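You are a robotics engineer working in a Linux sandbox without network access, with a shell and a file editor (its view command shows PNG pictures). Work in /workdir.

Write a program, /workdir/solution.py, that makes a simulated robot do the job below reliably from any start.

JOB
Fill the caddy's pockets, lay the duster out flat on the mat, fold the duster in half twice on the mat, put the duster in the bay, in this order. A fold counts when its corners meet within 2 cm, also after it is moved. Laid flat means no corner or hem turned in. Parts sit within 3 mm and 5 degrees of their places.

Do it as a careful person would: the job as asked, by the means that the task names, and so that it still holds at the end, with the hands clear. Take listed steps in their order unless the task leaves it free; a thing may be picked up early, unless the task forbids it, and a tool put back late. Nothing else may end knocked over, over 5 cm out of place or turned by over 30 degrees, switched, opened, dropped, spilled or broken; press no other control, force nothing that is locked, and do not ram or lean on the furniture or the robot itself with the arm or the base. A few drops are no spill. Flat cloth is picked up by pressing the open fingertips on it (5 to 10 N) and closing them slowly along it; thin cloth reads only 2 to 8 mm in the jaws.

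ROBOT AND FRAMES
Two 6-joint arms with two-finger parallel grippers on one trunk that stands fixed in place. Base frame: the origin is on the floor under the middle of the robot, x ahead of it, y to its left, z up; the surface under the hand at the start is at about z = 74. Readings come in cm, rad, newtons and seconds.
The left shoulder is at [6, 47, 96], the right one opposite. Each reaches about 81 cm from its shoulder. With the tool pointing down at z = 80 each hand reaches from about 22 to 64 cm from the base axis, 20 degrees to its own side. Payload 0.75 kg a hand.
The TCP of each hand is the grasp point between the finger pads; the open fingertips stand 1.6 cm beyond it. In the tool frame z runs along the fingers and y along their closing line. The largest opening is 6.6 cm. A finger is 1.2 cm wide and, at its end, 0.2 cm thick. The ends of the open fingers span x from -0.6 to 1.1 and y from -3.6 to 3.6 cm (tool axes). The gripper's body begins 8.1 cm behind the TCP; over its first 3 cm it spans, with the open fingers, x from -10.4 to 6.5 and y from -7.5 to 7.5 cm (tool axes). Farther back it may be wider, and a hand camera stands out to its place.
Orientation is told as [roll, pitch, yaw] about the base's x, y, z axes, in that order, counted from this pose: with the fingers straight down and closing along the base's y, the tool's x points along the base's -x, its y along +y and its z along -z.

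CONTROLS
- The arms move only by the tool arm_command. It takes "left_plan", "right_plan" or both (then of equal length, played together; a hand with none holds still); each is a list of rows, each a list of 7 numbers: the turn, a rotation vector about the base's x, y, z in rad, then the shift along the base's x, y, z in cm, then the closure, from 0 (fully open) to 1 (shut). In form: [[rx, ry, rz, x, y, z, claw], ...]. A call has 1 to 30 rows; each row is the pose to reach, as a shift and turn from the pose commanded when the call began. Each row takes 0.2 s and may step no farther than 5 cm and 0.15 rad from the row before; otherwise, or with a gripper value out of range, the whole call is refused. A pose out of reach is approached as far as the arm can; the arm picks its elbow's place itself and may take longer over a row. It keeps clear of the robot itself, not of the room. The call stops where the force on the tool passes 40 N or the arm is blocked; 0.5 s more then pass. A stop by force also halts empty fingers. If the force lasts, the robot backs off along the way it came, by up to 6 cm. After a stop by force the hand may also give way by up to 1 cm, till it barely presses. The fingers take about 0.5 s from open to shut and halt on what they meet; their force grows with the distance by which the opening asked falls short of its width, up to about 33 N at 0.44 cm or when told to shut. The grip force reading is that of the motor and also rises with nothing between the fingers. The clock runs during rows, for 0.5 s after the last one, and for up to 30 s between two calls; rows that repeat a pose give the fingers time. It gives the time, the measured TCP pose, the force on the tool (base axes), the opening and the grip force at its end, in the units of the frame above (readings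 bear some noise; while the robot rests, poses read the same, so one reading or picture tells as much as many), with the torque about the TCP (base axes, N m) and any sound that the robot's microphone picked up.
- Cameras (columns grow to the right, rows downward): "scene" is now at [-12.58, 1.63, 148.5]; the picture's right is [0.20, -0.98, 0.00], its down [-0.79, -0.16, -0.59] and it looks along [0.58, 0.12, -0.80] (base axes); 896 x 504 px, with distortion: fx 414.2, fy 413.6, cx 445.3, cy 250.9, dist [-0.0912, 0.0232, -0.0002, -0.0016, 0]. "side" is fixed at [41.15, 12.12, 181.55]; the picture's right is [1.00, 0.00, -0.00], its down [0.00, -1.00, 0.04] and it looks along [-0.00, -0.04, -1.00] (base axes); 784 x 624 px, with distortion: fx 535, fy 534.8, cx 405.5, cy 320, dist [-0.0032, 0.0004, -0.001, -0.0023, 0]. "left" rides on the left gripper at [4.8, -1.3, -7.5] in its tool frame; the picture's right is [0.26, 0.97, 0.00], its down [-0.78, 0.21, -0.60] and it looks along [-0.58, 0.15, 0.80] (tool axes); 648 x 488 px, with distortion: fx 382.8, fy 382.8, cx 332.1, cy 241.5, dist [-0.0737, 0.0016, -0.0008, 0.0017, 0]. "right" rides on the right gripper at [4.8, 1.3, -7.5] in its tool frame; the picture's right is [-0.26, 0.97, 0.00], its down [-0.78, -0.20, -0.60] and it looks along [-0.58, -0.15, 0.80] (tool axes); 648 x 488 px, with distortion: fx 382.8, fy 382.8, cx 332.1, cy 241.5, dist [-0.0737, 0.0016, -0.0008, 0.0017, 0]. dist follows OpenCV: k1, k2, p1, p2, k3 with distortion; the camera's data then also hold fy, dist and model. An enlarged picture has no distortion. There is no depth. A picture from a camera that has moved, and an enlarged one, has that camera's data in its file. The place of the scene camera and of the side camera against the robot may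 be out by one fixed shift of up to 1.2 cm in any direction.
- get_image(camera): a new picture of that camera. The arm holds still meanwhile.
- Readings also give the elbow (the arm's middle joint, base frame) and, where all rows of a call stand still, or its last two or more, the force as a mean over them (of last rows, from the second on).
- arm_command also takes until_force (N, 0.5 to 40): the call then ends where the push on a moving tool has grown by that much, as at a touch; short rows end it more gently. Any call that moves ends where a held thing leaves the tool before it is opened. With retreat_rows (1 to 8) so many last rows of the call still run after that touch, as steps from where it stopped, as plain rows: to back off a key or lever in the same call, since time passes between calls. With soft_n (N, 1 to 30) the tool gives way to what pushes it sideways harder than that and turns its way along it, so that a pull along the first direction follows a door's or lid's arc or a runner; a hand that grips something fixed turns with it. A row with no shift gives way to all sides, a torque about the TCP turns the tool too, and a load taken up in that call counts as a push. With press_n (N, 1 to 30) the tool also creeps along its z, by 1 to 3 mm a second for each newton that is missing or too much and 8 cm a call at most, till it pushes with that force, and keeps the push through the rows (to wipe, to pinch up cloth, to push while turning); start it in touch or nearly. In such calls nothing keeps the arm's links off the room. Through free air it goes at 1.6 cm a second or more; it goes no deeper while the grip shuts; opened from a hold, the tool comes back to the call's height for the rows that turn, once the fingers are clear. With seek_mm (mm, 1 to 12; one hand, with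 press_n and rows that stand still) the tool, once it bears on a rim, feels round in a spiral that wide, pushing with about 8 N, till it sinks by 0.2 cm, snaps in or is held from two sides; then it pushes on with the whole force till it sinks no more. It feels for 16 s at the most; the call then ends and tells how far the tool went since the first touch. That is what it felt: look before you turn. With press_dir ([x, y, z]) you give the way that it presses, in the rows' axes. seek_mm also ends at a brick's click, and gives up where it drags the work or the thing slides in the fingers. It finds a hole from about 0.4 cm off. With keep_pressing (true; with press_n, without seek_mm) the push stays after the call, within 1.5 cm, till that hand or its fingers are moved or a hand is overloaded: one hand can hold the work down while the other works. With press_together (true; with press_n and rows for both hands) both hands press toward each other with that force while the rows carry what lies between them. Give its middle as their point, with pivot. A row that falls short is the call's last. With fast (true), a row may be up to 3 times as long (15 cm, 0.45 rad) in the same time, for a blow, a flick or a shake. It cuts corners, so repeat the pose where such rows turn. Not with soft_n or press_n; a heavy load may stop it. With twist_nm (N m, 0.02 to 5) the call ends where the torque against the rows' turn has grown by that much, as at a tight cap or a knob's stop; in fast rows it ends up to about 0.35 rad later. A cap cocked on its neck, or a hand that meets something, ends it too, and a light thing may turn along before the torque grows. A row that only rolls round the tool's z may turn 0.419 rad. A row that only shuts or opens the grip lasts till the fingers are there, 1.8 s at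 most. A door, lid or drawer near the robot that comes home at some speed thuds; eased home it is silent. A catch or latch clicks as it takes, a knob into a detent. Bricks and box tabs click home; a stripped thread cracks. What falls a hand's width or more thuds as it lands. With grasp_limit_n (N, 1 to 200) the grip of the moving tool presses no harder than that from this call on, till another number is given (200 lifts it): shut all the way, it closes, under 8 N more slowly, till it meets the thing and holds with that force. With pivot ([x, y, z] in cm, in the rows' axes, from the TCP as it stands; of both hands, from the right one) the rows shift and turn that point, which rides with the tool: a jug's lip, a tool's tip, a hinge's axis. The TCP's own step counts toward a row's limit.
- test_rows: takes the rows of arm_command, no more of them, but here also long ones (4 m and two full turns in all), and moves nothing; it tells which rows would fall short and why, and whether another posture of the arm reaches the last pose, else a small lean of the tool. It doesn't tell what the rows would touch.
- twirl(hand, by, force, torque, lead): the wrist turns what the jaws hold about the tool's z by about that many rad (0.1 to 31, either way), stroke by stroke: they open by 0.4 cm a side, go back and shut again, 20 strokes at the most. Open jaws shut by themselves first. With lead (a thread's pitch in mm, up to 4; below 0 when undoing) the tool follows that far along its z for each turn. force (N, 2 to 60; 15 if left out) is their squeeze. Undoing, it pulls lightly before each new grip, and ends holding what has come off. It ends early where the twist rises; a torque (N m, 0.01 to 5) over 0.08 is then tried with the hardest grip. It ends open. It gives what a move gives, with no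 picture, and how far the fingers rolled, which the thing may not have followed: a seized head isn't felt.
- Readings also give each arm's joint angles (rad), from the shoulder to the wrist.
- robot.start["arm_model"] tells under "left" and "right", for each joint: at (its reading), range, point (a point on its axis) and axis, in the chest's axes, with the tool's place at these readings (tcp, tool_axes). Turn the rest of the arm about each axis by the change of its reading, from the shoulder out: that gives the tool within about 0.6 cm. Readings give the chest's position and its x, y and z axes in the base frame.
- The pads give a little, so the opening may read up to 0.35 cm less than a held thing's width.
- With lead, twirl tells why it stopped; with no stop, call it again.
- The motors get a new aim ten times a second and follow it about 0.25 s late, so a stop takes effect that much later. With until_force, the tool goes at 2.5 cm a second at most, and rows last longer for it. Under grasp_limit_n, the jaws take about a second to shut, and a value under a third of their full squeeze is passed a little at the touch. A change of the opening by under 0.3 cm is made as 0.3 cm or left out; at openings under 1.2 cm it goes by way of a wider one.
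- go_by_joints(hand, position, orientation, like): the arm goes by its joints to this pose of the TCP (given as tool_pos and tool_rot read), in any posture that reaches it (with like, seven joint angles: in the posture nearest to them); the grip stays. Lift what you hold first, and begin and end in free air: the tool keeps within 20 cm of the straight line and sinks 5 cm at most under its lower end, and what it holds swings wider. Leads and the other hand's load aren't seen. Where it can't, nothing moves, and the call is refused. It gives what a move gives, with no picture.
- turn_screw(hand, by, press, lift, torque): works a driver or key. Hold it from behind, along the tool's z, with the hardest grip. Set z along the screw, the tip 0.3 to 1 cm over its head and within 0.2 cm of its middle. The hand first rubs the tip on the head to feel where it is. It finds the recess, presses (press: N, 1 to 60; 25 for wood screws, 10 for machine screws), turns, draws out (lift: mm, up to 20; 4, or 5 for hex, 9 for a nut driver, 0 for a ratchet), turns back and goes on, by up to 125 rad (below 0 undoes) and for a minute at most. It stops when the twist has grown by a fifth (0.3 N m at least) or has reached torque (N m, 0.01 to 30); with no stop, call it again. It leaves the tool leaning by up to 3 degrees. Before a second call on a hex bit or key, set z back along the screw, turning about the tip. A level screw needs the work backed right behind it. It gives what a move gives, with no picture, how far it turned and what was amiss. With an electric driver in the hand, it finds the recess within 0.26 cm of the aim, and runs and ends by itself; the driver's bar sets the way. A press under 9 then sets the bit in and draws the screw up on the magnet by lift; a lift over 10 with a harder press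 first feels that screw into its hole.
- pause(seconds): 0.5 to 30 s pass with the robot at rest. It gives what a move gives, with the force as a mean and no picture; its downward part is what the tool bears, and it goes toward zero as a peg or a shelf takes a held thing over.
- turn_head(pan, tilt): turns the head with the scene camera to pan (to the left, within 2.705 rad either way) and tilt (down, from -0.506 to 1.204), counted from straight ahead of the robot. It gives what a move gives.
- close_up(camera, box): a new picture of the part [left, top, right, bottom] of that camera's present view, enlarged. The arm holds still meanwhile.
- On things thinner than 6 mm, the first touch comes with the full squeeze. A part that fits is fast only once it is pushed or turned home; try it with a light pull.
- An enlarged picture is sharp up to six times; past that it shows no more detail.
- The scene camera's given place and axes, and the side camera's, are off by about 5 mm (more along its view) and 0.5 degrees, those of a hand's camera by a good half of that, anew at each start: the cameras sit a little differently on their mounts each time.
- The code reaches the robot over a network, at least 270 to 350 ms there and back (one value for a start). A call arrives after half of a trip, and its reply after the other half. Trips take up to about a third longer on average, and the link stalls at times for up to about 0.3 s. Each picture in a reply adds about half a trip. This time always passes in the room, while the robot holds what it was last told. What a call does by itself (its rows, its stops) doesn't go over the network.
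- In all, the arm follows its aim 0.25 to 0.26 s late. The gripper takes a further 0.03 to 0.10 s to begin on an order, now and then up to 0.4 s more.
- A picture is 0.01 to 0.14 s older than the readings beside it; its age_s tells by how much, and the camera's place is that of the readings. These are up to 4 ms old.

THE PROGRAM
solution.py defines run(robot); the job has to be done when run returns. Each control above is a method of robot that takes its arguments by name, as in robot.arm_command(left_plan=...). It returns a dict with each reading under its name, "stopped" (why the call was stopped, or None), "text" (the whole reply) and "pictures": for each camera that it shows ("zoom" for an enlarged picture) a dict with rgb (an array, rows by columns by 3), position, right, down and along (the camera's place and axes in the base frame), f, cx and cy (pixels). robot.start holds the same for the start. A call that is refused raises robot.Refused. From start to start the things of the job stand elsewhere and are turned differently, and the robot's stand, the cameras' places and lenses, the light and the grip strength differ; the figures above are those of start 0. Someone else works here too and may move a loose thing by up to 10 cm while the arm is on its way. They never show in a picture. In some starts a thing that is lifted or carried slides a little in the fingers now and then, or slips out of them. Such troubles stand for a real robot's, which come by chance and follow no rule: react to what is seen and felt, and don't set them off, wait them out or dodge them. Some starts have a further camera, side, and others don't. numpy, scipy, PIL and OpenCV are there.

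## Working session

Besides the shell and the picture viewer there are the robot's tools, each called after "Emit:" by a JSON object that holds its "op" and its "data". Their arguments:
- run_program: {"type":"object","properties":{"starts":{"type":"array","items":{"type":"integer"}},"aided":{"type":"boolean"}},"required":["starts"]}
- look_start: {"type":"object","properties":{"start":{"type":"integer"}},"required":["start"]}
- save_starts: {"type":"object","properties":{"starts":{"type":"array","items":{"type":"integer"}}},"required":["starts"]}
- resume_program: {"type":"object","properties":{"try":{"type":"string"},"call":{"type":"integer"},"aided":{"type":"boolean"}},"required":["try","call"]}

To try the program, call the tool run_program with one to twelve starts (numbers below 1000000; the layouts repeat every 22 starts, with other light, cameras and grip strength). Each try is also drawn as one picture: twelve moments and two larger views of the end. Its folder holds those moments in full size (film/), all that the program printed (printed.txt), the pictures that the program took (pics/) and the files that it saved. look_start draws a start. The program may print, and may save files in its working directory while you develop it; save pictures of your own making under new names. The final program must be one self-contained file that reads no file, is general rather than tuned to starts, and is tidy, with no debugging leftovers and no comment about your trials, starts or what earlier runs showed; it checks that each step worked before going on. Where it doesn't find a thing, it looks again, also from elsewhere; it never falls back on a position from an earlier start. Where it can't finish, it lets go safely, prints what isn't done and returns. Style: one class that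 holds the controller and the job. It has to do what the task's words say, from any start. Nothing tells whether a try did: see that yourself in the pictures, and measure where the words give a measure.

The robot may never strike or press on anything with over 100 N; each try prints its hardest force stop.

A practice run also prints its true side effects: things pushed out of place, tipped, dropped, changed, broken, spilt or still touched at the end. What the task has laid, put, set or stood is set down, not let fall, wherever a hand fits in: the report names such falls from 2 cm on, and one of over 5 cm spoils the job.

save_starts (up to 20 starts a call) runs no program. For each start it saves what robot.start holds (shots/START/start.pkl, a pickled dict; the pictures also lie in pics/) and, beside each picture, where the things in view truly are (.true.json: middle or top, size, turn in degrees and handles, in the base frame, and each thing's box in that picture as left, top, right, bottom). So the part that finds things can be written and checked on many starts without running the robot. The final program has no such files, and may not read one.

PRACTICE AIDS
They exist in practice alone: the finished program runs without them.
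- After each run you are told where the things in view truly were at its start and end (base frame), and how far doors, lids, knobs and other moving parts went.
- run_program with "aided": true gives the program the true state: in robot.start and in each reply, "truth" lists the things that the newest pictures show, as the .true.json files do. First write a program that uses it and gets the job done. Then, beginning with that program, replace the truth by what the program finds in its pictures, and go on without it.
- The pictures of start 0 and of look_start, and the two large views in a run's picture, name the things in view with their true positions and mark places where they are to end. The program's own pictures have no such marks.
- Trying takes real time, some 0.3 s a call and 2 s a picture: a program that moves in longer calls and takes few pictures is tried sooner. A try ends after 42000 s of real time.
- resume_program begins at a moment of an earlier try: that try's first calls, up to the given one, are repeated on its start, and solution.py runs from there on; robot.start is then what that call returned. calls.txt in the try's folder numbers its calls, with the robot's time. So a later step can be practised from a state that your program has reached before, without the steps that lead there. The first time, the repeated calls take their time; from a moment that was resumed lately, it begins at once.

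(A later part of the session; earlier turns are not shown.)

```bash
cd /workdir; sed -n 268,337p src/f_duster.py; cat src/b_cloth.py
```

```text
    def best_single(self, duster, tips):
        """The tip that is most likely a corner, as a hand and its pinch."""
        for tip in sorted(tips, key=lambda tip: -tip.odds - 0.02 * norm(tip.spot - duster.centre)):
            for hand in SIDE:
                grip = self.pinch_near(hand, duster, tip, heading(tip.spot - self.arms[hand].shoulder[:2]))
                if grip:
                    return hand, grip.pose
        return None

    def apart(self, hold, lines, roll=0.0):
        """Waypoints for both hands at the ends of level lines (centre, height, and heading if not along y)."""
        paths, lean = {hand: [] for hand in SIDE}, float(np.interp(hold.width, [12, 22], [0.75, 0.3]))
        for (centre, height, *line), hand in product(lines, SIDE):
            line = line[0] if line else np.pi / 2
            axes = tool_axes(line - np.pi * (hand == LEFT), lean) if hold.facing else tool_axes(line - np.pi / 2)
            paths[hand].append((centre + SIDE[hand] * hold.width / 2 * toward(line), height, about_y(-roll) @ axes))
        return paths

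    def hand_span(self):
        return float(norm(self.tip(LEFT) - self.tip(RIGHT)))

    def hang_between(self, hold, centre, height, **options):
        """Lift what both hands hold, and swing it square to the robot."""
        left, right = self.tip(LEFT)[:2], self.tip(RIGHT)[:2]
        start, twist = (left + right) / 2, wrap(heading(left - right) - np.pi / 2)
        hold.width = self.hand_span() + 0.8
        self.carry(self.apart(hold, [(start + part ** 2 * (centre - start), part * height, np.pi / 2 + twist * (1 - part ** 2))
                                     for part in np.linspace(0.25, 1, 4)]), **options)

    def pull_taut(self, hold, centre, height):
        """Draw the hands apart till the cloth holds them back."""
        while hold.width < 42 and hold.width - self.hand_span() < 1.7 and all(map(self.holds_cloth, SIDE)):
            hold.width += 2.0
            self.carry(self.apart(hold, [(centre, height)]), rest=1)
        hold.width = self.hand_span() + 0.8

    def spread(self, duster, hold, way, on_mat):
        """Hang the duster between both hands and lay it down, moving this way along x."""
        if not self.pinch(hold.poses, 4.5 if hold.facing else 4.3, duster.centre):
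            self.put_back(*SIDE)
            return
        way = np.array([way, 0])
        self.hang_between(hold, self.work_centre(False) - 8 * way, 30.0)
        self.pull_taut(hold, self.work_centre(False) - 8 * way, 30.0)
        end = self.work_centre(on_mat) + (CLOTH / 2 - (6.0 if hold.facing else 1.8)) * way
        end[1] = max(end[1], self.mat.centre[1] - 25 + hold.width / 2)
        self.laid = [end + [0, side * hold.width / 2] for side in (1, -1)]
        self.carry(self.apart(hold, [(end - 31 * way, 28.0)]), rest=3)
        self.lay_down(self.apart(hold, [(end - 17 * way, 15.0), (end - 4.5 * way, 4.2)]))
        hold.width -= 0.0 if hold.facing else min(2.4, hold.width - 17.5)
        self.lay_down(self.apart(hold, [(end, 1.0)]))
        if hold.facing:
            self.smooth_out({hand: 2.6 * way for hand in SIDE})
        else:
            self.smooth_out({hand: 0.8 * way + [0, 2 * SIDE[hand]] for hand in SIDE}, 1.5)

    def trail(self, duster, hand, pose):
        """Hang the duster from one pinch, so that it untwists, and trail it across the bench."""
        if not self.pinch({hand: pose}, inward=duster.centre):
            self.park(hand)
            return
        start, end = self.work_centre(False) + {LEFT: [[1, -16], [-6, 22]], RIGHT: [[11, 14], [-10, -12]]}[hand]
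        axes = tool_axes(heading(start - self.arms[hand].shoulder[:2]))
        self.carry({hand: [(self.tip(hand), 15.0, pose[1]), ((self.tip(hand)[:2] + start) / 2, 36.0, axes),
                           (start, 36.0, axes)]}, speed=16)
        self.lay_down({hand: [(start + part * (end - start), height, axes)
                              for part, height in ((0.5, 19.0), (0.9, 4.5), (1.0, 1.5))]})
        self.smooth_out({hand: 1.5 * unit(end - start)})
        self.laid = [end, end]


# ---------------------------------------------------------------- the duster

CLOTH = 29.3
TIME_LIMIT = 3000.0
WIDE_GAP = 6.5
OUTLINE_STEP = 0.25
WAYS_TO_REACH = sorted(product(0.075 * np.arange(-3, 11), np.arange(0, 1.1, 0.06), (0, 0.1, 0.25)),
                       key=lambda way: np.dot(np.abs(way), [0.45, 1, 3]))
CORNER_WEIGHTS = [4.0, 0.8, -0.9, -3.0, -2.0, 1.9, -3.2]


def pressing(force):
    """The options of a move that bears down on the cloth with this force."""
    return {"press_n": force, "press_dir": [0, 0, -1]}


def yellowness(view):
    red, green, blue = np.moveaxis(colours(view).smooth, -1, 0)
    return (np.minimum(red, green) - blue - 1.5 * np.maximum(0.68 * red - green, 0)) / (red + green + blue + 25)


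def find_duster(view, region, height=0.2):
    """The largest yellow patch within these corners, as an even, counter-clockwise outline at this height."""
    score = yellowness(view)
    inside = np.zeros(score.shape, np.uint8)
    rim = np.linspace(region, np.roll(region, -1, 0), 12, axis=1).reshape(-1, 2)
    cv2.fillPoly(inside, [project(view, at_height(rim, 1.0)).astype(np.int32)], 1)
    labels, count = ndimage.label((score > 0.095) & (inside > 0))
    if not count:
        return None
    patch = labels == np.bincount(labels[labels > 0]).argmax()
    mask = ndimage.binary_dilation(patch, iterations=4) & (score > 0.45 * np.median(score[patch]))
    pixels = max(cv2.findContours(mask.astype(np.uint8), cv2.RETR_EXTERNAL, cv2.CHAIN_APPROX_NONE)[0], key=len)[:, 0]
    spots = ndimage.gaussian_filter1d(on_level(view, pixels, height)[:, :2], 1.5, axis=0, mode="wrap")
    area = cv2.contourArea(spots.astype(np.float32), True)
    if abs(area) < 60:
        return None
    spots = np.vstack([spots, spots[:1]])[::int(np.sign(area))]
    run = np.r_[0, np.cumsum(norm(np.diff(spots, axis=0)))]
    outline = np.stack([np.interp(np.arange(0, run[-1], OUTLINE_STEP), run, row) for row in spots.T], -1)
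    moments = cv2.moments(outline.astype(np.float32))
    return Bag(outline=outline, area=abs(area), view=view, whole=bool(in_picture(view, pixels).all()),
               shape=fit_shape(outline), centre=np.array([moments["m10"], moments["m01"]]) / moments["m00"])


def depth_in(outline, points):
    """How far plane points lie inside an outline; below zero outside."""
    flat = np.reshape(points, (-1, 2))
    distances = cdist(flat, outline)
    nearest = distances.argmin(1)
    inward = across(np.roll(outline, -2, 0) - np.roll(outline, 2, 0))[nearest]
    return (distances.min(1) * np.sign(np.sum((flat - outline[nearest]) * inward, -1))).reshape(np.shape(points)[:-1])


def bends(outline, reach):
    """How far the outline turns left at each point, between chords of this length."""
    steps = int(round(reach / OUTLINE_STEP))
    before, after = outline - np.roll(outline, steps, 0), np.roll(outline, -steps, 0) - outline
    return np.arctan2(np.sum(across(before) * after, -1), np.sum(before * after, -1))


def bulge(outline, first, last):
    """How far the outline strays from its chord between two of its points."""
    run = np.roll(outline, -first, 0)[:(last - first) % len(outline) + 1]
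    return float(np.abs((run - run[0]) @ across(unit(run[-1] - run[0]))).max())


def cloth_near(duster, spot, radius, step):
    """Pixels of the cloth round a spot, clear of its outline."""
    offsets = np.mgrid[-radius:radius:step, -radius:radius:step].reshape(2, -1).T
    points = spot + offsets[norm(offsets) < radius]
    depth = depth_in(duster.outline, points)
    return project(duster.view, at_height(points[depth >= min(0.35, depth.max())], 0.2))


def lightness(view):
    smooth = colours(view).smooth
    return cv2.GaussianBlur(np.log(smooth[..., 0] + smooth[..., 1] + 10), (0, 0), 0.6)


def outline_tips(duster, laid):
    """The points of the outline, each with the odds that it is one of the duster's own corners.

    A corner is crisp and evenly lit, and lies far from where the duster was last held. The end of
    a fold is blunt, has a grey sheen, or has an inner edge running into it.
    """
    outline, light = duster.outline, lightness(duster.view)
    slope, yellow = np.hypot(*np.gradient(light)), yellowness(duster.view)
    whole = cloth_near(duster, duster.centre, 20, 0.7)
    plain_slope, plain_yellow = (np.median(sample(image, whole, 0)) for image in (slope, yellow))
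    trailing = np.zeros(len(outline)) if laid is None else cdist(outline, np.linspace(*laid, 30)).min(1)
    fine, middle = bends(outline, 0.5), bends(outline, 2.0)
    sharp = bends(outline, 0.75) + middle
    tips = []
    for index in np.nonzero((sharp == ndimage.maximum_filter1d(sharp, 19, mode="wrap")) & (middle > 0.5))[0]:
        close, wide = (cloth_near(duster, outline[index], radius, 0.2) for radius in (2.0, 4.0))
        rough = np.ptp(np.percentile(sample(light, wide, 0), [3, 97]))
        signs = [min(fine[index], 1.3), min(middle[index], 1.6),
                 np.log(np.percentile(sample(slope, close, 0), 97) / plain_slope + 0.01),
                 1 - np.percentile(sample(yellow, close, 0), 5) / plain_yellow, rough,
                 trailing[index] / max(trailing.max(), 1), 1]
        tips.append(Bag(index=int(index), spot=outline[index], rough=rough, signs=signs,
                        odds=float(1 / (1 + np.exp(-np.dot(CORNER_WEIGHTS, signs))))))
    return tips


def pair_merit(duster, a, b):
    """What a pass from two tips is worth: most when they are the ends of one hem."""
    length = norm(a.spot - b.spot)
    strays = min(bulge(duster.outline, a.index, b.index), bulge(duster.outline, b.index, a.index))
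    hem = np.exp(-(strays / 2.0) ** 2) * min(length / 27, 1) ** 2 * (length < CLOTH + 2)
    both, neither = a.odds * b.odds, (1 - a.odds) * (1 - b.odds)
    return (both * (0.85 + 0.15 * hem if length < CLOTH + 2 else 0.55)
            + (1 - both - neither) * (0.3 + 0.4 * hem) + neither * 0.15)


def fit_rectangle(outline):
    """The rectangle that follows most of an outline."""
    centre, size, angle = cv2.minAreaRect(outline.astype(np.float32))
    yaw = wrap(np.radians(angle), np.pi / 2)
    size = size if abs(wrap(np.radians(angle), np.pi)) <= np.pi / 4 else size[::-1]
    a = least_squares(lambda a: (np.abs((outline - a[:2]) @ about_z(a[4])[:2, :2]) - a[2:4]).max(1),
                      np.r_[centre, np.array(size) / 2, yaw], loss="soft_l1", f_scale=0.15).x
    return Bag(centre=a[:2], size=2 * a[2:4], yaw=a[4])


def fit_side(outline, start, end):
    """The line, as a point and a direction, that the outline follows midway between these two points."""
    along = (outline - start) @ unit(end - start) / norm(end - start)
    aside = (outline - start) @ across(unit(end - start))
    near = (np.abs(along - 0.5) < 0.34) & (np.abs(aside) < 4)
    if near.sum() >= 8:
        line = least_squares(lambda a: a[0] + a[1] * along[near] - aside[near], [0, 0], loss="soft_l1", f_scale=0.15).x
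        start, end = np.array([start, end]) + np.cumsum(line)[:, None] * across(unit(end - start))
    return start, unit(end - start)


def fit_shape(outline):
    """The four straight sides of an outline. Corners run far left, near left, near right, far right."""
    shape = fit_rectangle(outline)
    box = square(shape.centre, shape.size / 2, shape.yaw)
    lines = [fit_side(outline, *ends) for ends in zip(box, np.roll(box, -1, 0))]
    shape.corners = np.array([a + u * np.linalg.lstsq(np.stack([u, -v], 1), b - a, rcond=None)[0][0]
                              for (a, u), (b, v) in zip(lines[-1:] + lines[:-1], lines)])
    sides = np.roll(shape.corners, -1, 0) - shape.corners
    shape.sides, shape.blunt = norm(sides), cdist(shape.corners, outline).min(1)
    shape.skew = float(np.abs(np.sum(unit(sides) * unit(np.roll(sides, 1, 0)), 1)).max())
    shape.stray = float(np.abs(np.min([(outline - a) @ across(u) for a, u in lines], 0)).max())
    return shape


def has_shape(shape, depth, width, within):
    """Whether a shape is a whole rectangle of about this size along x and along y."""
    errors = np.r_[shape.sides - [depth, width, depth, width], shape.blunt, shape.stray, 7 * shape.skew]
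    return bool(np.abs(errors).max() < within)


def is_flat(shape):
    return has_shape(shape, CLOTH, CLOTH, 1.15)


def is_strip(shape):
    """Whether a shape is that of the duster with its halves square on one another, the crease toward the robot."""
    depths, lengths = shape.sides[::2], shape.sides[1::2]
    return bool(np.abs(depths - 14.35).max() < 1.15 and depths.sum() < 29.6 and np.abs(lengths - 29.6).max() < 0.8
                and shape.blunt.max() < 1.2 and shape.stray < 1.3 and shape.skew < 0.09)


def is_packet(shape):
    return has_shape(shape, CLOTH / 2 + 0.5, CLOTH / 2, 2.6)


def bisector(shape, corner):
    """The way from a corner into the shape."""
    return unit(unit(np.roll(shape.corners, -corner, 0)[[1, -1]] - shape.corners[corner]).sum(0))


def standing_corner(duster, shape):
    """Which corner of an otherwise open duster stands up, as its shaded face shows, or None."""
    if np.abs(shape.sides - CLOTH).max() > 1.6 or np.sort(shape.blunt)[1] > 1.15:
        return None
    light = lightness(duster.view)
    plain = np.median(sample(light, cloth_near(duster, duster.centre, 20, 0.7), 0))
    for corner in np.argsort(-shape.blunt):
        near = cloth_near(duster, shape.corners[corner] + (shape.blunt[corner] + 0.8) * bisector(shape, corner), 2.6, 0.15)
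        if 1.15 <= shape.blunt[corner] < 3.2 and np.percentile(sample(light, near, 0), 2) < plain - 0.08:
            return int(corner)
    return None
```

```bash
cd /workdir; ls runs | tail -30; for s in 9 7; do echo == $s; ls runs/080_start$s | head -20; wc -l runs/080_start$s/log.txt; cut -c1-200 runs/080_start$s/log.txt | head -60; done; tail -12 runs/080_start9/calls.txt | cut -c1-200
```

```text
075_start9
076_start9
077_start9
078_start9
079_start9
080_start0
080_start1
080_start10
080_start13
080_start14
080_start16
080_start3
080_start5
080_start6
080_start7
080_start8
080_start9
081_start13
082_start13
083_start13
084_start13
085_start13
086_start13
087_start13
088_start13
089_start13
090_start13
091_start13
092_start13
093_start13
== 9
calls.txt
film
film.png
log.pkl
log.txt
pics
printed.txt
s100.pkl
s1037.pkl
s1080.pkl
s1123.pkl
s1166.pkl
s117.pkl
s1205.pkl
s1248.pkl
s1291.pkl
s1334.pkl
s137.pkl
s1373.pkl
s138.pkl
544 runs/080_start9/log.txt
[3|p1|t5|r15] SURVEY uuuuuuu [ 38.71 -52.44]
[3|p1|t5|r16] MOVE screw pot right seat cost 0.7 lean 0 w 4.3 [ 50.16 -36.21] [ 25.86 -59.85]
[5|p2|t12|r29]   see 0.56 [0.44 0.16 0.  ]
[7|p3|t14|r34]   see 0.51 [ 0.03 -0.09  0.  ]
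[11|p3|t20|r47]   picked True [-0.1  -0.   -0.14] 4.03 true [ 50.27 -36.24] foot 0.0 yaw -158.0 tilt 0
[13|p4|t25|r62]   held 0.65 [-0.07  0.    0.25] -0.0
[13|p4|t25|r62]   caddy 0.52 [ 0.7  -0.01  0.43]
[13|p4|t25|r62]     miss [-0.56 -0.1   1.63] [-0.46 -0.82  0.62]
[14|p4|t27|r68]     miss [ 0.02 -0.02 -0.14] [-0.06  0.06 -0.17]
[15|p5|t27|r70]   held 0.69 [-0.06 -0.05 -0.08] -0.0
[15|p5|t27|r70]   caddy 0.47 [-0.02 -0.03 -0.09]
[15|p5|t27|r70]     miss [-0.04  0.04 -0.14] [-0.06  0.06 -0.18]
[16|p5|t29|r73]   lower 0.05 F [0.1, -0.7, 1.0]
[17|p5|t31|r77]   lower -0.03 F [0.3, -0.5, 1.5]
[17|p5|t31|r77]   put True 4.03
[20|p6|t36|r90] SURVEY Suuuuuu [ 38.71 -52.44]
[20|p6|t36|r91] MOVE push switch right seat cost 0.5 lean 0 w 2.5 [ 48.2  -28.62] [ 25.86 -54.85]
[22|p7|t42|r105]   see 0.73 [-0.04  0.18  0.  ]
[24|p8|t44|r111]   see 0.67 [ 0.07 -0.02  0.  ]
[27|p8|t49|r123]   picked True [ 0.07 -0.   -0.1 ] 2.21 true [ 47.7  -28.63] foot 0.0 yaw -164.0 tilt 0
[30|p9|t57|r145]   held 0.79 [-0.   -0.    0.46] 0.0
[30|p9|t57|r145]   caddy 0.45 [ 0.58 -0.01  0.36]
[30|p9|t57|r145]     miss [-0.44  0.13  1.92] [-0.46 -0.41  0.82]
[31|p9|t59|r150]     miss [ 0.09 -0.12  0.16] [ 0.17 -0.36 -0.24]
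[32|p9|t61|r155]     miss [-0.05 -0.24 -0.14] [-0.12  0.1   0.25]
[33|p9|t63|r161]     miss [-0.04  0.24 -0.02] [-0.24 -0.07 -0.33]
[35|p10|t65|r168]   held 0.80 [ 0.01  0.03 -0.01] 0.0
[35|p10|t65|r168]   caddy 0.38 [ 0.04 -0.02 -0.04]
[35|p10|t65|r168]     miss [-0.04 -0.03  0.03] [0.06 0.17 0.48]
[36|p10|t67|r174]   lower -0.12 F [1.2, -0.3, 2.0]
[37|p10|t69|r179]   lower -0.00 F [-0.4, 0.3, 8.6]
[37|p10|t69|r179]   put True 2.21
[40|p11|t74|r190] SURVEY SSuuuuu [ 38.7  -52.45]
[40|p11|t74|r190] MOVE lock relay right seat cost 0.9 lean 0 w 2.3 [ 41.55 -25.74] [ 25.85 -50.36]
[42|p12|t81|r203]   see 0.98 [ 0.45 -0.16  0.  ]
[44|p13|t83|r207]   see 0.93 [ 0.   -0.01  0.  ]
[49|p13|t90|r220]   picked True [-0.08 -0.   -0.04] 2.18 true [ 41.61 -25.81] foot 0.0 yaw 62.0 tilt 0
[51|p14|t96|r235]   held 0.50 [0.03 0.02 0.02] -0.0
[51|p14|t96|r235]   caddy 0.40 [ 0.58 -0.11  0.28]
[51|p14|t96|r235]     miss [-0.45  0.08  1.63] [-0.58 -0.38  0.42]
[52|p14|t98|r239]     miss [-0.11  0.04 -0.12] [-0.22  0.32  0.36]
[53|p14|t100|r245]     miss [-0.07  0.11  0.06] [0.03 0.03 0.04]
[54|p14|t102|r250]     miss [ 0.07 -0.04  0.1 ] [-0.08  0.02  0.1 ]
[55|p15|t102|r253]   held 0.47 [-0.03 -0.    0.02] -0.0
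[55|p15|t102|r253]   caddy 0.34 [ 0.03 -0.02 -0.02]
[55|p15|t102|r253]     miss [ 0.03 -0.    0.13] [-0.08  0.02  0.15]
[56|p15|t104|r259]   lower -0.14 F [0.0, -0.1, 2.0]
[57|p15|t106|r264]   lower 0.06 F [0.2, -0.3, 2.7]
[57|p15|t106|r264]   put True 2.18
[60|p16|t111|r275] SURVEY SSSuuuu [ 38.71 -52.45]
[60|p16|t111|r276] MOVE fuse case right seat cost 0.9 lean 0 w 3.2000000000000006 [ 42.16 -34.2 ] [ 25.86 -45.06]
[63|p17|t121|r290]   see 0.79 [ 0.39 -0.17  0.  ]
[65|p18|t123|r294]   see 0.79 [-0. -0.  0.]
[67|p18|t127|r300]   picked True [-0.12 -0.    0.07] 3.09 true [ 42.18 -34.41] foot 0.0 yaw 6.0 tilt 0
[69|p19|t132|r312]   held 0.79 [-0.24  0.18  0.19] 0.0
[69|p19|t132|r312]   caddy 0.56 [ 0.17 -0.31  0.2 ]
[69|p19|t132|r312]     miss [-0.27  0.24  1.76] [0.97 0.56 0.63]
[70|p19|t134|r316]     miss [-0.09  0.01  0.03] [ 0.38 -0.47  0.26]
[71|p19|t136|r321]     miss [ 0.11 -0.27  0.01] [-0.3   0.31  0.14]
[72|p19|t138|r324]     miss [-0.17  0.11 -0.08] [ 0.07 -0.01 -0.04]
== 7
calls.txt
film
film.png
log.pkl
log.txt
pics
printed.txt
s102.pkl
s110.pkl
s118.pkl
s126.pkl
s134.pkl
s142.pkl
s150.pkl
s158.pkl
s166.pkl
s174.pkl
s182.pkl
s190.pkl
s198.pkl
345 runs/080_start7/log.txt
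[3|p1|t5|r15] SURVEY uuuuuuu [ 49.63 -38.46]
[3|p1|t5|r15] MOVE screw pot right seat cost 0.6 lean 0 w 4.3 [ 52.11 -22.64] [ 36.75 -45.81]
[5|p2|t13|r32]   see 0.53 [ 0.13  0.02 -0.  ]
[7|p3|t16|r37]   see 0.58 [ 0.03 -0.03 -0.  ]
[12|p3|t23|r52]   picked True [ 0.02 -0.   -0.16] 4.1 true [ 52.25 -22.62] foot 0.0 yaw -88.0 tilt 0
[14|p4|t27|r67]   held 0.71 [ 0.02 -0.03  0.01] -0.0
[14|p4|t27|r67]   caddy 0.26 [ 0.16 -0.12  0.03]
[14|p4|t27|r67]     miss [ 0.09 -0.03  1.66] [ 0.38 -0.8   0.54]
[15|p4|t30|r72]     miss [0.01 0.04 0.07] [-0.12  0.3   0.34]
[16|p4|t31|r75]   lower -0.02 F [1.5, 0.5, 1.9]
[17|p4|t33|r78]   lower 0.06 F [-0.3, 0.1, 6.4]
[17|p4|t33|r78]   put True 4.1
[20|p5|t38|r92] SURVEY Suuuuuu [ 49.63 -38.46]
[20|p5|t38|r92] MOVE push switch right seat cost 1.5 lean -15 w 2.5 [ 65.8  -24.19] [ 36.77 -40.81]
[22|p6|t46|r112]   see 0.85 [-0.03  0.02  0.  ]
[24|p7|t48|r119]   see 0.00 [0. 0. 0.]
[24|p7|t48|r119]   picked False None 4.59 true [ 70.7  -15.85] foot 0.0 yaw -120.0 tilt 0
[29|p9|t61|r147]   handlook {'push switch'}
[30|p9|t65|r153] SURVEY Suuuuuu [ 49.63 -38.46]
[30|p9|t65|r153]    !! push switch [ 70.92 -15.65  74.  ] true [ 70.7  -15.85] foot 0.0 yaw -120.0 tilt 0
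[30|p9|t65|r154] MOVE push switch right seat cost 2.9 lean 53 w 2.5 [ 70.92 -15.65] [ 36.77 -40.81]
[32|p10|t71|r165]   see 0.45 [0.4  0.29 0.  ]
[32|p10|t71|r165]   picked False None 4.69 true [ 70.7  -15.85] foot 0.0 yaw -120.0 tilt 0
[37|p12|t83|r189]   handlook {'push switch'}
[38|p12|t87|r195] SURVEY Suuuuuu [ 49.63 -38.46]
[38|p12|t87|r195]    !! push switch [ 70.92 -15.64  74.  ] true [ 70.7  -15.85] foot 0.0 yaw -120.0 tilt 0
[38|p12|t87|r195] MOVE push switch right seat cost 2.9 lean 53 w 2.5 [ 70.92 -15.64] [ 36.77 -40.81]
[40|p13|t93|r206]   see 0.46 [0.4  0.24 0.  ]
[40|p13|t93|r206]   picked False None 4.69 true [ 70.7  -15.85] foot 0.0 yaw -120.0 tilt 0
[45|p15|t104|r228]   handlook {'push switch'}
[46|p15|t108|r234] SURVEY Suuuuuu [ 49.63 -38.46]
[46|p15|t108|r234]    !! push switch [ 70.91 -15.62  74.  ] true [ 70.7  -15.85] foot 0.0 yaw -120.0 tilt 0
[46|p15|t108|r234] MOVE push switch right seat cost 2.9 lean 53 w 2.5 [ 70.91 -15.62] [ 36.77 -40.81]
[48|p16|t114|r246]   see 0.47 [ 0.43  0.27 -0.  ]
[48|p16|t114|r246]   picked False None 4.69 true [ 70.7  -15.85] foot 0.0 yaw -120.0 tilt 0
[53|p18|t126|r270]   handlook {'push switch'}
[54|p18|t130|r276] SURVEY Suuuuuu [ 49.63 -38.46]
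[54|p18|t130|r276]    !! push switch [ 70.95 -15.64  74.  ] true [ 70.7  -15.85] foot 0.0 yaw -120.0 tilt 0
[54|p18|t130|r276] MOVE push switch right seat cost 2.9 lean 53 w 2.5 [ 70.95 -15.64] [ 36.77 -40.81]
[56|p19|t136|r286]   see 0.47 [0.34 0.26 0.  ]
[56|p19|t136|r286]   picked False None 4.65 true [ 70.7  -15.85] foot 0.0 yaw -120.0 tilt 0
[61|p21|t147|r305]   handlook {'push switch'}
[62|p21|t152|r311] SURVEY Suuuuuu [ 49.63 -38.46]
[62|p21|t152|r311]    !! push switch [ 70.94 -15.64  74.  ] true [ 70.7  -15.85] foot 0.0 yaw -120.0 tilt 0
[62|p21|t152|r311] MOVE push switch right seat cost 2.9 lean 53 w 2.5 [ 70.94 -15.64] [ 36.77 -40.81]
[64|p22|t158|r321]   see 0.45 [0.39 0.29 0.  ]
[64|p22|t158|r321]   picked False None 4.65 true [ 70.7  -15.85] foot 0.0 yaw -120.0 tilt 0
[69|p24|t169|r339]   handlook {'push switch'}
[70|p24|t173|r344] SURVEY Suuuuuu [ 49.63 -38.46]
[70|p24|t173|r344]    !! push switch [ 70.95 -15.64  74.  ] true [ 70.7  -15.85] foot 0.0 yaw -120.0 tilt 0
[70|p24|t173|r345] MOVE push switch right seat cost 2.9 lean 53 w 2.5 [ 70.95 -15.64] [ 36.77 -40.81]
[72|p25|t180|r354]   see 0.46 [ 0.38  0.3  -0.  ]
[72|p25|t180|r354]   picked False None 4.65 true [ 70.7  -15.85] foot 0.0 yaw -120.0 tilt 0
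[77|p27|t191|r373]   handlook {'push switch'}
[78|p27|t195|r378] SURVEY Suuuuuu [ 49.63 -38.46]
[78|p27|t195|r378] MOVE push switch right seat cost 2.9 lean 53 w 2.5 [ 70.92 -15.66] [ 36.77 -40.81]
[80|p28|t202|r389]   see 0.46 [ 0.4   0.28 -0.  ]
[80|p28|t202|r389]   picked False None 4.84 true [ 70.7  -15.85] foot 0.0 yaw -120.0 tilt 0
[85|p30|t213|r408]   handlook {'push switch'}
[86|p30|t217|r413] SURVEY Suuuuuu [ 49.63 -38.46]
1658 2454.8 s arm_command
1659 2456.1 s pause
1660 2457.6 s arm_command
1661 2458.9 s pause
1662 2459.9 s arm_command
1663 2461.2 s pause
1664 2462.3 s arm_command
1665 2463.6 s pause
1666 2465.1 s arm_command
1667 2466.4 s pause
1668 2468.0 s arm_command
1669 2469.3 s pause
```

```bash
cd /workdir; cat src/e_caddy.py; cat src/d_ctrl.py
```

```text
    # ------------------------------------------------------------ finding the parts

    def pocket_pose(self, part):
        return placed(self.caddy, [*part.pocket, FLOOR]), self.caddy[1]

    def is_seated(self, part):
        if part.name not in self.found:
            return False
        away, angle = mismatch(part, self.found[part.name], self.pocket_pose(part))
        return away < 0.45 and angle < 0.09

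    def locate_caddy(self):
        """Find the caddy with the scene camera. The picture that shows it, or None."""
        for half in ([25, 26], [32, 50]):
            view = self.scene(np.vstack([at_height(square(self.mat.centre + [-1, -36], half), z) for z in (0, 9)]))
            fit = fit_caddy(view, self.caddy, 0.6) if self.caddy else None
            if fit is None or fit.quality < 0.4:
                fit = find_caddy(view, self.mat)
            if fit.quality > 0.3:
                self.caddy = fit.pose
                return view
        return None

    def recognise(self, view, hints):
        """Look in a picture for the missing parts: in their pockets, at their hints, standing, or fallen."""
        for part in (part for part in PARTS if part.name not in self.found):
            best = fit_part(view, part, self.pocket_pose(part), 0.5, sunk=RIM)
            if part.name in hints:
                best = preferring(best, fit_part(view, part, hints[part.name], 0.8))
            expected = best
            for fallen in (False, True):
                if best.quality < 0.5:
                    best = preferring(best, find_part(view, part, self.mat, fallen))
            if best.quality < 0.4:
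                best = preferring(best, fit_part(view, part, best.pose, 1.0, LOOSE))
            if best.quality > (0.3 if best is expected else 0.42):
                self.found[part.name] = best.pose
            elif best.quality > 0.25:
                hints.setdefault(part.name, best.pose)

    def viewpoint(self, hand, spot, sight=(-9, 0, 29)):
        """A pose from which the hand's camera has a free view of a spot on the bench, or None."""
        arm = self.arms[hand]
        for lean in sorted(np.arange(-0.6, 0.8, 0.1), key=abs):
            axes = tool_axes(heading(spot[:2] - arm.shoulder[:2]), lean)
            place = at_height(spot, 2.0) - axes @ (HAND_CAMERA + sight)
            if place[2] > TABLE + 14 and reaches(arm, place, axes) and self.is_clear(place, axes, FULL_GAP):
                return place, axes
        return None

    def survey(self):
        """Find the caddy and the parts, with the hand's camera where the scene camera leaves a doubt."""
        view = self.locate_caddy()
        if view is None:
            return False
        hints, self.found = self.found, {}
        self.recognise(view, hints)
        hints.update({name: self.found.pop(name) for name in self.doubted if name in self.found})
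        self.doubted.clear()
        spots = [pose[0] for name, pose in hints.items() if name not in self.found]
        spots += [self.mat.centre + [x, y] for y in (-26, -54, 2) for x in (-18, -6, 6, 17)]
        if len(self.found) < len(PARTS):
            for pose in filter(None, (self.viewpoint(RIGHT, spot) for spot in spots)):
                self.move(RIGHT, *pose, FULL_GAP, speed=22, rest=3)
                self.recognise(self.glance(RIGHT), hints)
                if len(self.found) == len(PARTS):
                    break
            self.park(RIGHT)
        return True

    # ------------------------------------------------------------ planning

    def blocks(self, besides=None):
        """All that stands on the bench, as blocks (pose, half widths, height)."""
        parts = [part for part in PARTS if part.name in self.found and part is not besides]
        return [(self.found[part.name], part.half, part.height) for part in parts] + caddy_blocks(self.caddy)

    def room(self, pose, gap, blocks):
        """How far the gripper keeps from the blocks; below zero where it can't be at all."""
        points = body(*pose, gap)
        return clearance(points, blocks) if self.is_clear(*pose, gap) and points[:, 2].min() > TABLE + 0.1 else -1.0

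    def pose_cost(self, hand, pose, gap, blocks):
        """How awkward a pose is for the arm and among the blocks; infinite if it won't do."""
        arm = self.arms[hand]
        room = self.room(pose, gap, blocks) if reaches(arm, *pose, 1.5) else -1.0
        if room < 0.15 or not reaches(arm, pose[0] + 3 * UP, pose[1]):
            return np.inf
        stretch = norm(pose[0] - arm.hand * pose[1][:, 2] - arm.shoulder)
        return (np.arccos(np.clip(-pose[1][2, 2], -1, 1)) + 0.6 * max(1.6 - room, 0) ** 2
                + 0.08 * max(stretch - 55, 0) + 0.5 * max(0.6 - inverse(arm, *pose)[4], 0))

    def can_approach(self, hand, pose, gap):
        start = pose[0] + drawn_back(pose), pose[1]
        return reaches(self.arms[hand], *start, 0.5) and self.is_clear(*start, gap)

    def plan_move(self, hand, part, targets, rim=0.0, skews=(0.0,)):
        """The easiest grip that takes the part from where it is to one of the target poses, or None.

        With skews the fingers may also close askew on a box, and turn it into line.
        """
        blocks, source, best = self.blocks(part), self.found[part.name], None
        for grip, width in grips(part):
            gap = min(width + 2.2, FULL_GAP)
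            put, target = min(((self.pose_cost(hand, joined(target, grip), width + 1.0, blocks), target)
                               for target in targets), key=itemgetter(0))
            for spin, skew in product(spins(part), skews if put < np.inf else ()):
                take = joined((spin[0], about_z(skew) @ spin[1]), grip)
                cost = put + 2 * abs(skew) + self.pose_cost(hand, joined(source, take), gap, blocks)
                if cost < (best.cost if best else np.inf) and self.can_approach(hand, joined(source, take), gap):
                    best = Bag(hand=hand, part=part, take=take, grip=grip, width=width, gap=gap, target=target,
                               rim=rim, cost=cost, held=None)
        return best

    def plan_seating(self, part):
        return self.plan_move(RIGHT, part, [joined(self.pocket_pose(part), spin) for spin in spins(part)], RIM - FLOOR)

    def plan_aside(self, hand, part):
        """A move to a free spot near the right arm: upright if that can be, else turned so that it can."""
        if self.handled[part.name] > 2:
            return None
        spots = self.mat.centre + np.mgrid[-14:13:2.0, -29:-5:2.0].reshape(2, -1).T
        shoulder, pose = self.arms[RIGHT].shoulder[:2], self.found[part.name]
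        crowd = cdist(spots, [other[0][:2] for other in self.found.values()]).min(1)
        free = block_distance(within(self.caddy, at_height(spots, 1.0)), CADDY_HALF, CADDY_HEIGHT)
        costs = 0.25 * np.abs(norm(spots - shoulder) - 42) + np.maximum(32 - spots[:, 0], 0) - np.minimum(crowd, 12)
        spots = spots[np.argsort(costs + 100 * ((free < 5) | (crowd < 6)))][:40:8]
        options = [(at_height(spot, 0.0), np.eye(3)) for spot in spots]
        if pose[1][2, 2] < 0.5:
            turned = [about_z(heading(shoulder - spot) - heading(pose[1][:, 2])) @ pose[1] for spot in spots]
            options += [(at_height(spot, pose[0][2] - TABLE) - part.height / 2 * axes[:, 2], axes)
                        for spot, axes in zip(spots, turned)]
        skews = np.linspace(-0.6, 0.6, 7) if len(part.half) > 1 else (0.0,)
        plans = (self.plan_move(hand, part, [joined(option, spin) for spin in spins(part, option[1][2, 2] > 0.5)],
                                skews=skews) for option in options)
        return next(filter(None, plans), None)

    def plan_next(self, loose):
        """Seat a part, front row first; or else set it, or a part in its way, where it can be gripped."""
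        row = [part for part in loose if part.pocket[0] == loose[0].pocket[0]]
        places = [pose[0] for part in row for pose in (self.found[part.name], self.pocket_pose(part))]
        nearness = {part.name: norm(places - self.found[part.name][0]).min() for part in loose[len(row):]}
        others = sorted((part for part in loose if nearness.get(part.name, 99) < 14), key=lambda p: nearness[p.name])
        plans = chain(map(self.plan_seating, row), (self.plan_aside(RIGHT, part) for part in row + others),
                      (self.plan_aside(LEFT, part) for part in row), map(self.plan_seating, loose[len(row):]))
        return next(filter(None, plans), None)

    # ------------------------------------------------------------ moving the parts

    def ferry(self, hand, path, gap, blocks, load=np.zeros((0, 3))):
        """Go up, across and down into a path, as low as the hand and its load stay clear."""
        start, points = self.goal(hand), np.vstack([hull_of(gap), load])
        for height in np.arange(max(start[0][2], path[0][0][2]), TABLE + 60, 1.0):
            ends = [(np.r_[place[:2], height], axes, gap) for place, axes in (start, path[0])]
            rows = [row[hand] for row in rows_between(self.arms, *({hand: end} for end in ends), 2.0, 0.2, 2)]
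            if height > TABLE + 22 or all(self.is_clear(*row) and placed(row, points)[:, 2].min() > TABLE + 2.5
                                          and clearance(placed(row, points), blocks) > 2.5 for row in rows):
                break
        return self.travel({hand: [ends[0][:2], (), ends[1], (), *path]}, speed=16, rest=2)

    def holds_part(self, plan):
        return -0.6 < self.opening(plan.hand) - plan.width < 0.3

    def pick(self, plan):
        """Look at the part from close by, grip it, and note how it sits in the tool. True if it is held."""
        hand, part, source = plan.hand, plan.part, self.found[plan.part.name]
        pose = joined(source, plan.take)
        back = drawn_back(pose)
        if not self.ferry(hand, [(pose[0] + back, pose[1])], plan.gap, self.blocks()):
            return False
        for share, reach in ((0.45, 1.6), (0.0, 0.8)):
            view = self.glance(hand)
            fit = fit_part(view, part, source, reach)
            if fit.quality < 0.4:
                fit = preferring(fit, fit_part(view, part, source, reach, LOOSE))
            self.note(f"  see {fit.quality:.2f} {fit.pose[0] - source[0]}")
            if fit.quality < 0.25 or norm(fit.pose[0] - source[0]) > reach:
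                return False
            source = self.found[part.name] = fit.pose
            if len(part.half) > 1 and source[1][2, 2] < 0.5 and shows_blank_top(view, part, source):
                self.found[part.name] = joined(source, (part.height * UP, about_y(np.pi)))
                return False
            pose = joined(source, plan.take)
            if self.room(pose, plan.gap, self.blocks(part)) < -0.4:
                return False
            if not self.steer(hand, (pose[0] + share * back, pose[1]), speed=10):
                return False
        for _ in range(3):
            miss = self.pose(hand)[0] - pose[0]
            if miss[2] < -0.3:
                command = self.making_up(hand, pose)
                self.travel({hand: [(command[0] + 0.3 * back, command[1]), (), command]}, speed=8, rest=1)
            elif norm(miss) > 0.2:
                self.steer(hand, pose)
        place, axes = joined(undone(self.pose(hand)), source)
        planned = undone(plan.grip)[1]
        pitch = np.cross(planned[:, 2], axes[:, 2])[1]
        plan.held = place * [1, 0, 1], about_y(pitch) @ planned
        self.move(hand, gap=0.0, rest=2)
        return self.holds_part(plan)

    def check_hold(self, plan, view):
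        """See how the part sits in the fingers now, as it may have slid. True while it is held."""
        tool = self.pose(plan.hand)
        pose, closing = joined(tool, plan.held), tool[1][:, 1]
        frame = np.stack([np.cross(closing, pose[1][:, 2]), closing, pose[1][:, 2]], 1)
        fit = preferring(*(fit_part(view, plan.part, pose, 0.5, free, frame) for free in (GRIPPED, SLID)))
        if fit.quality < 0.4:
            starts = [(pose[0] - drop * UP, turn(swing * closing) @ pose[1])
                      for drop in (0, 0.8, 1.6) for swing in (-0.2, 0, 0.2)]
            fit = preferring(fit, max((fit_part(view, plan.part, start, 0.8, SLID, frame) for start in starts), key=QUALITY))
        self.note(f"  held {fit.quality:.2f} {(fit.pose[0] - pose[0]) @ frame} {np.degrees(turn_of(fit.pose[1] @ pose[1].T) @ frame)[1]:.1f}")
        if fit.quality > 0.3:
            plan.held = joined(undone(tool), fit.pose)
        return self.holds_part(plan)

    def line_up(self, plan, target):
        """Bring the held part to a pose in free air. How far its foot was off to the side at first."""
        hand, misses = plan.hand, []
        for _ in range(4):
            now = joined(self.pose(hand), plan.held)
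            misses.append(norm((now[0] - target[0])[:2]))
            self.note(f"    miss {now[0] - target[0]} {np.degrees(turn_of(now[1] @ target[1].T))}")
            if misses[-1] < 0.09 and abs(now[0][2] - target[0][2]) < 0.25 and mismatch(plan.part, now, target)[1] < 0.02:
                break
            command = self.making_up(hand, joined(target, undone(plan.held)))
            self.travel({hand: run_up(self.arms[hand], *command)}, speed=8, rest=1)
        return misses[0]

    def lower(self, plan, height):
        """Sink the held part's foot to this height. How far short of it the foot stays."""
        def short():
            return joined(self.pose(plan.hand), plan.held)[0][2] - height

        self.shift(plan.hand, -short() * UP, speed=4, rest=1)
        self.note(f"  lower {short():.2f} F {self.state[plan.hand + '_wrist_force']}")
        return short()

    def put(self, plan, target, rim):
        """Carry the held part over its target, line it up by sight, and set it down. True once it stands."""
        hand, caddy, hover = plan.hand, self.caddy, (rim + 0.6) * UP
        place, axes = joined(target, undone(plan.held))
        path, load = run_up(self.arms[hand], place + hover + 1.2 * UP, axes), placed(plan.held, plan.part.points[::7])
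        if not self.ferry(hand, path, 0.0, self.blocks(plan.part), load):
            return False
        for nudge in 0.16 * np.array([[0, 0, 0], [0, 0, 0], [1, 0, 0], [-1, 0, 0], [0, 1, 0], [0, -1, 0]]):
            for _ in range(3):
                view = self.glance(hand)
                if not self.check_hold(plan, view):
                    return False
                if rim:
                    fit = max((fit_caddy(view, caddy, reach, LEVEL) for reach in (0.4, 1.0)), key=QUALITY)
                    self.note(f"  caddy {fit.quality:.2f} {fit.pose[0] - caddy[0]}")
                    if fit.quality < 0.14 or norm(fit.pose[0] - caddy[0]) > 1.5:
                        return False
                    target, caddy = joined(fit.pose, joined(undone(caddy), target)), fit.pose
                if self.line_up(plan, (target[0] + hover + nudge, target[1])) < 0.15 or not rim:
                    break
            fingers = within(plan.held, hull_of(plan.width)[:8])[:, 2].min()
            seat = np.clip(rim - fingers, -0.15, 0.8)
            if not rim or self.lower(plan, target[0][2] + rim - 0.7) < 0.4:
                if self.lower(plan, target[0][2] + seat) < min(0.7, 1.1 - seat):
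                    return self.holds_part(plan)
            self.travel({hand: run_up(self.arms[hand], self.goal(hand)[0] + hover + UP, self.goal(hand)[1])}, speed=8)
        return False

    def move_part(self, plan):
        """Carry out a plan. A part that can't be put in its place goes back to where it was."""
        hand, part = plan.hand, plan.part
        self.handled[part.name] += not plan.rim
        if self.pick(plan):
            source = joined(self.pose(hand), plan.held)
            if self.put(plan, plan.target, plan.rim):
                self.found[part.name] = plan.target
            elif self.holds_part(plan):
                self.put(plan, source, 0.0)
        else:
            self.doubted.add(part.name)
        gaps = (min(plan.width + spare, FULL_GAP) for spare in (2.2, 1.6))
        roomy = (gap for gap in gaps if self.room(self.pose(hand), gap, self.blocks(part)) > 0.2)
        self.move(hand, gap=max(next(roomy, plan.width + 1.0), self.gap[hand]), rest=1)
        self.park(hand)

    def fill_caddy(self):
        """Seat the parts one by one, looking anew before each. True once all sit in their pockets."""
        for _ in range(4 * len(PARTS)):
            if not self.survey():
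                return False
            loose = [part for part in PARTS if part.name in self.found and not self.is_seated(part)]
            plan = self.plan_next(loose) if loose else None
            if plan is None:
                break
            self.move_part(plan)
        return all(map(self.is_seated, PARTS))


# ---------------------------------------------------------------- the job

class CaddyJob:
    """The controller of the two arms and the cameras, and the job that they do."""

    def __init__(self, robot):
        self.robot = robot
        self.state = robot.start
        chest = np.array(self.state["chest position"], float)
        self.arms = {hand: arm_shape(self.state["arm_model"][hand], chest, SIDE[hand]) for hand in SIDE}
        self.aim = {hand: self.reading(hand) for hand in SIDE}
        self.gap = {hand: self.state[hand + "_opening"] for hand in SIDE}
        self.frame = {name: view_of(picture) for name, picture in self.state["pictures"].items()}
        self.scene_fix = (np.eye(3), np.zeros(3))
        self.shots = {hand: [] for hand in SIDE}
        self.mat = None
        self.caddy = None
        self.found = {}
        self.doubted = set()
        self.handled = Counter()
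        self.laid = None
        self.dice = np.random.default_rng(0)

    # ------------------------------------------------------------ moving

    def call(self, control, **arguments):
        reply = getattr(self.robot, control)(**arguments)
        if "left_tool_pos" in reply:
            self.state = reply
        return reply

    def note(self, text):
        print(text)

    def reading(self, hand):
        return (np.array(self.state[hand + "_tool_pos"], float),
                Rotation.from_euler("xyz", self.state[hand + "_tool_rot"]).as_matrix() @ DOWNWARD)

    def pose(self, hand):
        """Where the tool really is."""
        return true_pose(self.arms[hand], *self.reading(hand))

    def goal(self, hand):
        """Where the tool is told to be; it trails this by friction and load."""
        return true_pose(self.arms[hand], *self.aim[hand])

    def opening(self, hand):
        return self.state[hand + "_opening"]

    def travel(self, paths, speed=18.0, rows=1, rest=0, **options):
        """Lead hands through waypoints (place, axes, gap); None keeps a value. True unless stopped."""
        route = [{hand: (*self.goal(hand), self.gap[hand]) for hand in paths}]
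        for points in zip(*paths.values()):
            ends = {hand: [old if new is None else new for old, new in zip(route[-1][hand], (*point, None, None, None))]
                    for hand, point in zip(paths, points)}
            route += rows_between(self.arms, route[-1], ends, speed * ROW_TIME, 0.13, rows)
        plan, last = [], {hand: (*self.aim[hand], self.gap[hand]) for hand in paths}
        for row in route[1:]:
            ends = {hand: (*motor_pose(self.arms[hand], place, axes), gap) for hand, (place, axes, gap) in row.items()}
            plan += rows_between(self.arms, last, ends, 4.9, 0.146, 1)
            last = ends
        plan += plan[-1:] * rest
        return all(self.play(plan[first:first + 30], options) for first in range(0, len(plan), 30))

    def play(self, rows, options):
        plans = {hand + "_plan": [] for hand in rows[0]}
        for row in rows:
            for hand, (place, axes, gap) in row.items():
                change = np.r_[turn_of(axes @ self.aim[hand][1].T), place - self.aim[hand][0]]
                plans[hand + "_plan"].append([*change.tolist(), float(np.clip(1 - gap / FULL_GAP, 0, 1))])
        reply = self.call("arm_command", **plans, **options)
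        stopped = reply["stopped"] or "out of reach" in reply["text"]
        if stopped:
            self.call("pause", seconds=0.5)
        for hand, (place, axes, gap) in rows[-1].items():
            self.aim[hand] = self.reading(hand) if stopped else (place, axes)
            self.gap[hand] = gap
        return not stopped

    def move(self, hand, place=None, axes=None, gap=None, **options):
        return self.travel({hand: [(place, axes, gap)]}, **options)

    def shift(self, hand, offset, **options):
        return self.move(hand, self.goal(hand)[0] + offset, **options)

    def making_up(self, hand, pose):
        """The command for a pose, with what the tool now lacks of its command added."""
        now, goal = self.pose(hand), self.goal(hand)
        return goal[0] + pose[0] - now[0], pose[1] @ now[1].T @ goal[1]

    def steer(self, hand, pose, **options):
        return self.move(hand, *self.making_up(hand, pose), rest=1, **options)

    def park(self, *hands):
        """Take hands up and out of the scene camera's view of the table."""
        paths = {}
        for hand in hands:
            place, axes = self.goal(hand)
            home = self.arms[hand].shoulder + [24.0, 6.0 * SIDE[hand], 6.0]
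            above = np.r_[place[:2], max(place[2], TABLE + 15)]
            paths[hand] = [(above, axes), (), (home, tool_axes(0.0), FULL_GAP)]
        self.travel(paths, speed=22, rest=1)
        for hand in hands:
            if norm(self.reading(hand)[0] - self.aim[hand][0]) > 1.2:
                self.call("pause", seconds=0.5)
                self.aim[hand] = self.reading(hand)

    # ------------------------------------------------------------ looking

    def grab(self, camera, box=None):
        if box is None:
            self.frame[camera] = view_of(self.call("get_image", camera=camera)["pictures"][camera])
            return self.frame[camera]
        return view_of(self.call("close_up", camera=camera, box=box)["pictures"]["zoom"])

    def levelled(self, view):
        rotation, shift = self.scene_fix
        return posed(view, view.place + shift, rotation @ view.axes)

    def scene(self, points=None):
        """A picture of the scene camera: all of its view, or enlarged round these points."""
        if points is None:
            return self.levelled(self.grab("scene"))
        whole = self.levelled(self.frame["scene"])
        pixels = project(whole, points).reshape(-1, 2)
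        size = np.array(whole.rgb.shape[1::-1])
        low = np.clip(pixels.min(0), 0, size - 40)
        high = np.clip(pixels.max(0), low + 39, size)
        return self.levelled(self.grab("scene", [int(value) for value in np.r_[low, high]]))

    def shoot(self, hand):
        return Bag(view=self.grab(hand), reading=self.reading(hand))

    def glance(self, hand):
        return hand_view(self.arms[hand], self.shoot(hand))

    # ------------------------------------------------------------ calibrating

    def find_table(self):
        """Face the mat and level the scene camera on it."""
        for pan, tilt in ((-0.1, 0.9), (0.4, 0.8), (-0.6, 0.8), (0.0, 0.6)):
            self.call("turn_head", pan=pan, tilt=tilt)
            self.call("pause", seconds=0.5)
            self.mat = find_mat(self.scene())
            if self.mat is None:
                continue
            view = self.scene(at_height(square(self.mat.centre, 22), 0.0))
            found = align_to_mat(view, self.mat, at_height(self.mat.centre, 0.0), True)
            if found:
                self.scene_fix = (found[0].axes @ view.axes.T, found[0].place - view.place)
                return True
        return False

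    def mat_viewpoints(self, hand, count):
        """Poses, as unlike one another as can be, from which the hand's camera sees the mat."""
        arm, rng, poses = self.arms[hand], np.random.default_rng(0), []
        for _ in range(4000):
            place = at_height(self.mat.centre + rng.uniform([-22, -40], [12, 40]), rng.uniform(17, 27))
            axes = tool_axes(heading(place - arm.shoulder) + rng.uniform(-1.3, 1.3), rng.uniform(-0.3, 0.7))
            sight = axes @ [-0.45, 0, 0.89]
            spot = place[:2] - sight[:2] * (place[2] - TABLE + 3) / sight[2]
            if (np.abs(spot - self.mat.centre).max() < 14 and place[0] > 27 and place[1] * SIDE[hand] > -14
                    and reaches(arm, place, axes, 1.5)):
                poses.append((place, axes))
        angles = np.array([inverse(arm, *pose) for pose in poses]) * [2, 1, 1, 1, 1, 0.6]
        chosen = [int(norm(angles - np.median(angles, 0)).argmin())]
        while len(chosen) < count:
            chosen.append(int(norm(angles[:, None] - angles[chosen]).min(1).argmax()))
        order = chosen[:1]
        while len(order) < count:
            order.append(min(set(chosen) - set(order), key=lambda k: norm(angles[k] - angles[order[-1]])))
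        return [poses[k] for k in order]

    def refit_arm(self, hand):
        """Find the joint offsets, base shift and camera mount that explain all pictures of the mat."""
        arm, shots = self.arms[hand], self.shots[hand]
        doubt = np.repeat([0.04, 0.04, 0.9, 0.3, 0.006], 3)

        def residuals(errors):
            parts = [errors / doubt]
            for shot in shots:
                view = hand_view(arm, shot, errors)
                parts += [turn_of(view.axes @ shot.true.axes.T) / 0.0015, (view.place - shot.true.place) / 0.06]
            return np.concatenate(parts)

        fit = least_squares(residuals, arm.errors, loss="soft_l1", f_scale=2.0, x_scale=doubt)
        arm.errors = fit.x
        return float(np.median(np.abs(fit.fun[15:])))

    def calibrate(self, hand):
        arm = self.arms[hand]
        for place, axes in self.mat_viewpoints(hand, 8):
            self.move(hand, place, axes, FULL_GAP, speed=22, rest=3)
            shot = self.shoot(hand)
            found = align_to_mat(hand_view(arm, shot), self.mat, self.pose(hand)[0], len(self.shots[hand]) < 3)
            if found:
                shot.true = found[0]
                self.shots[hand].append(shot)
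                spread = self.refit_arm(hand)
        return len(self.shots[hand]) >= 5 and spread < 1.5
```

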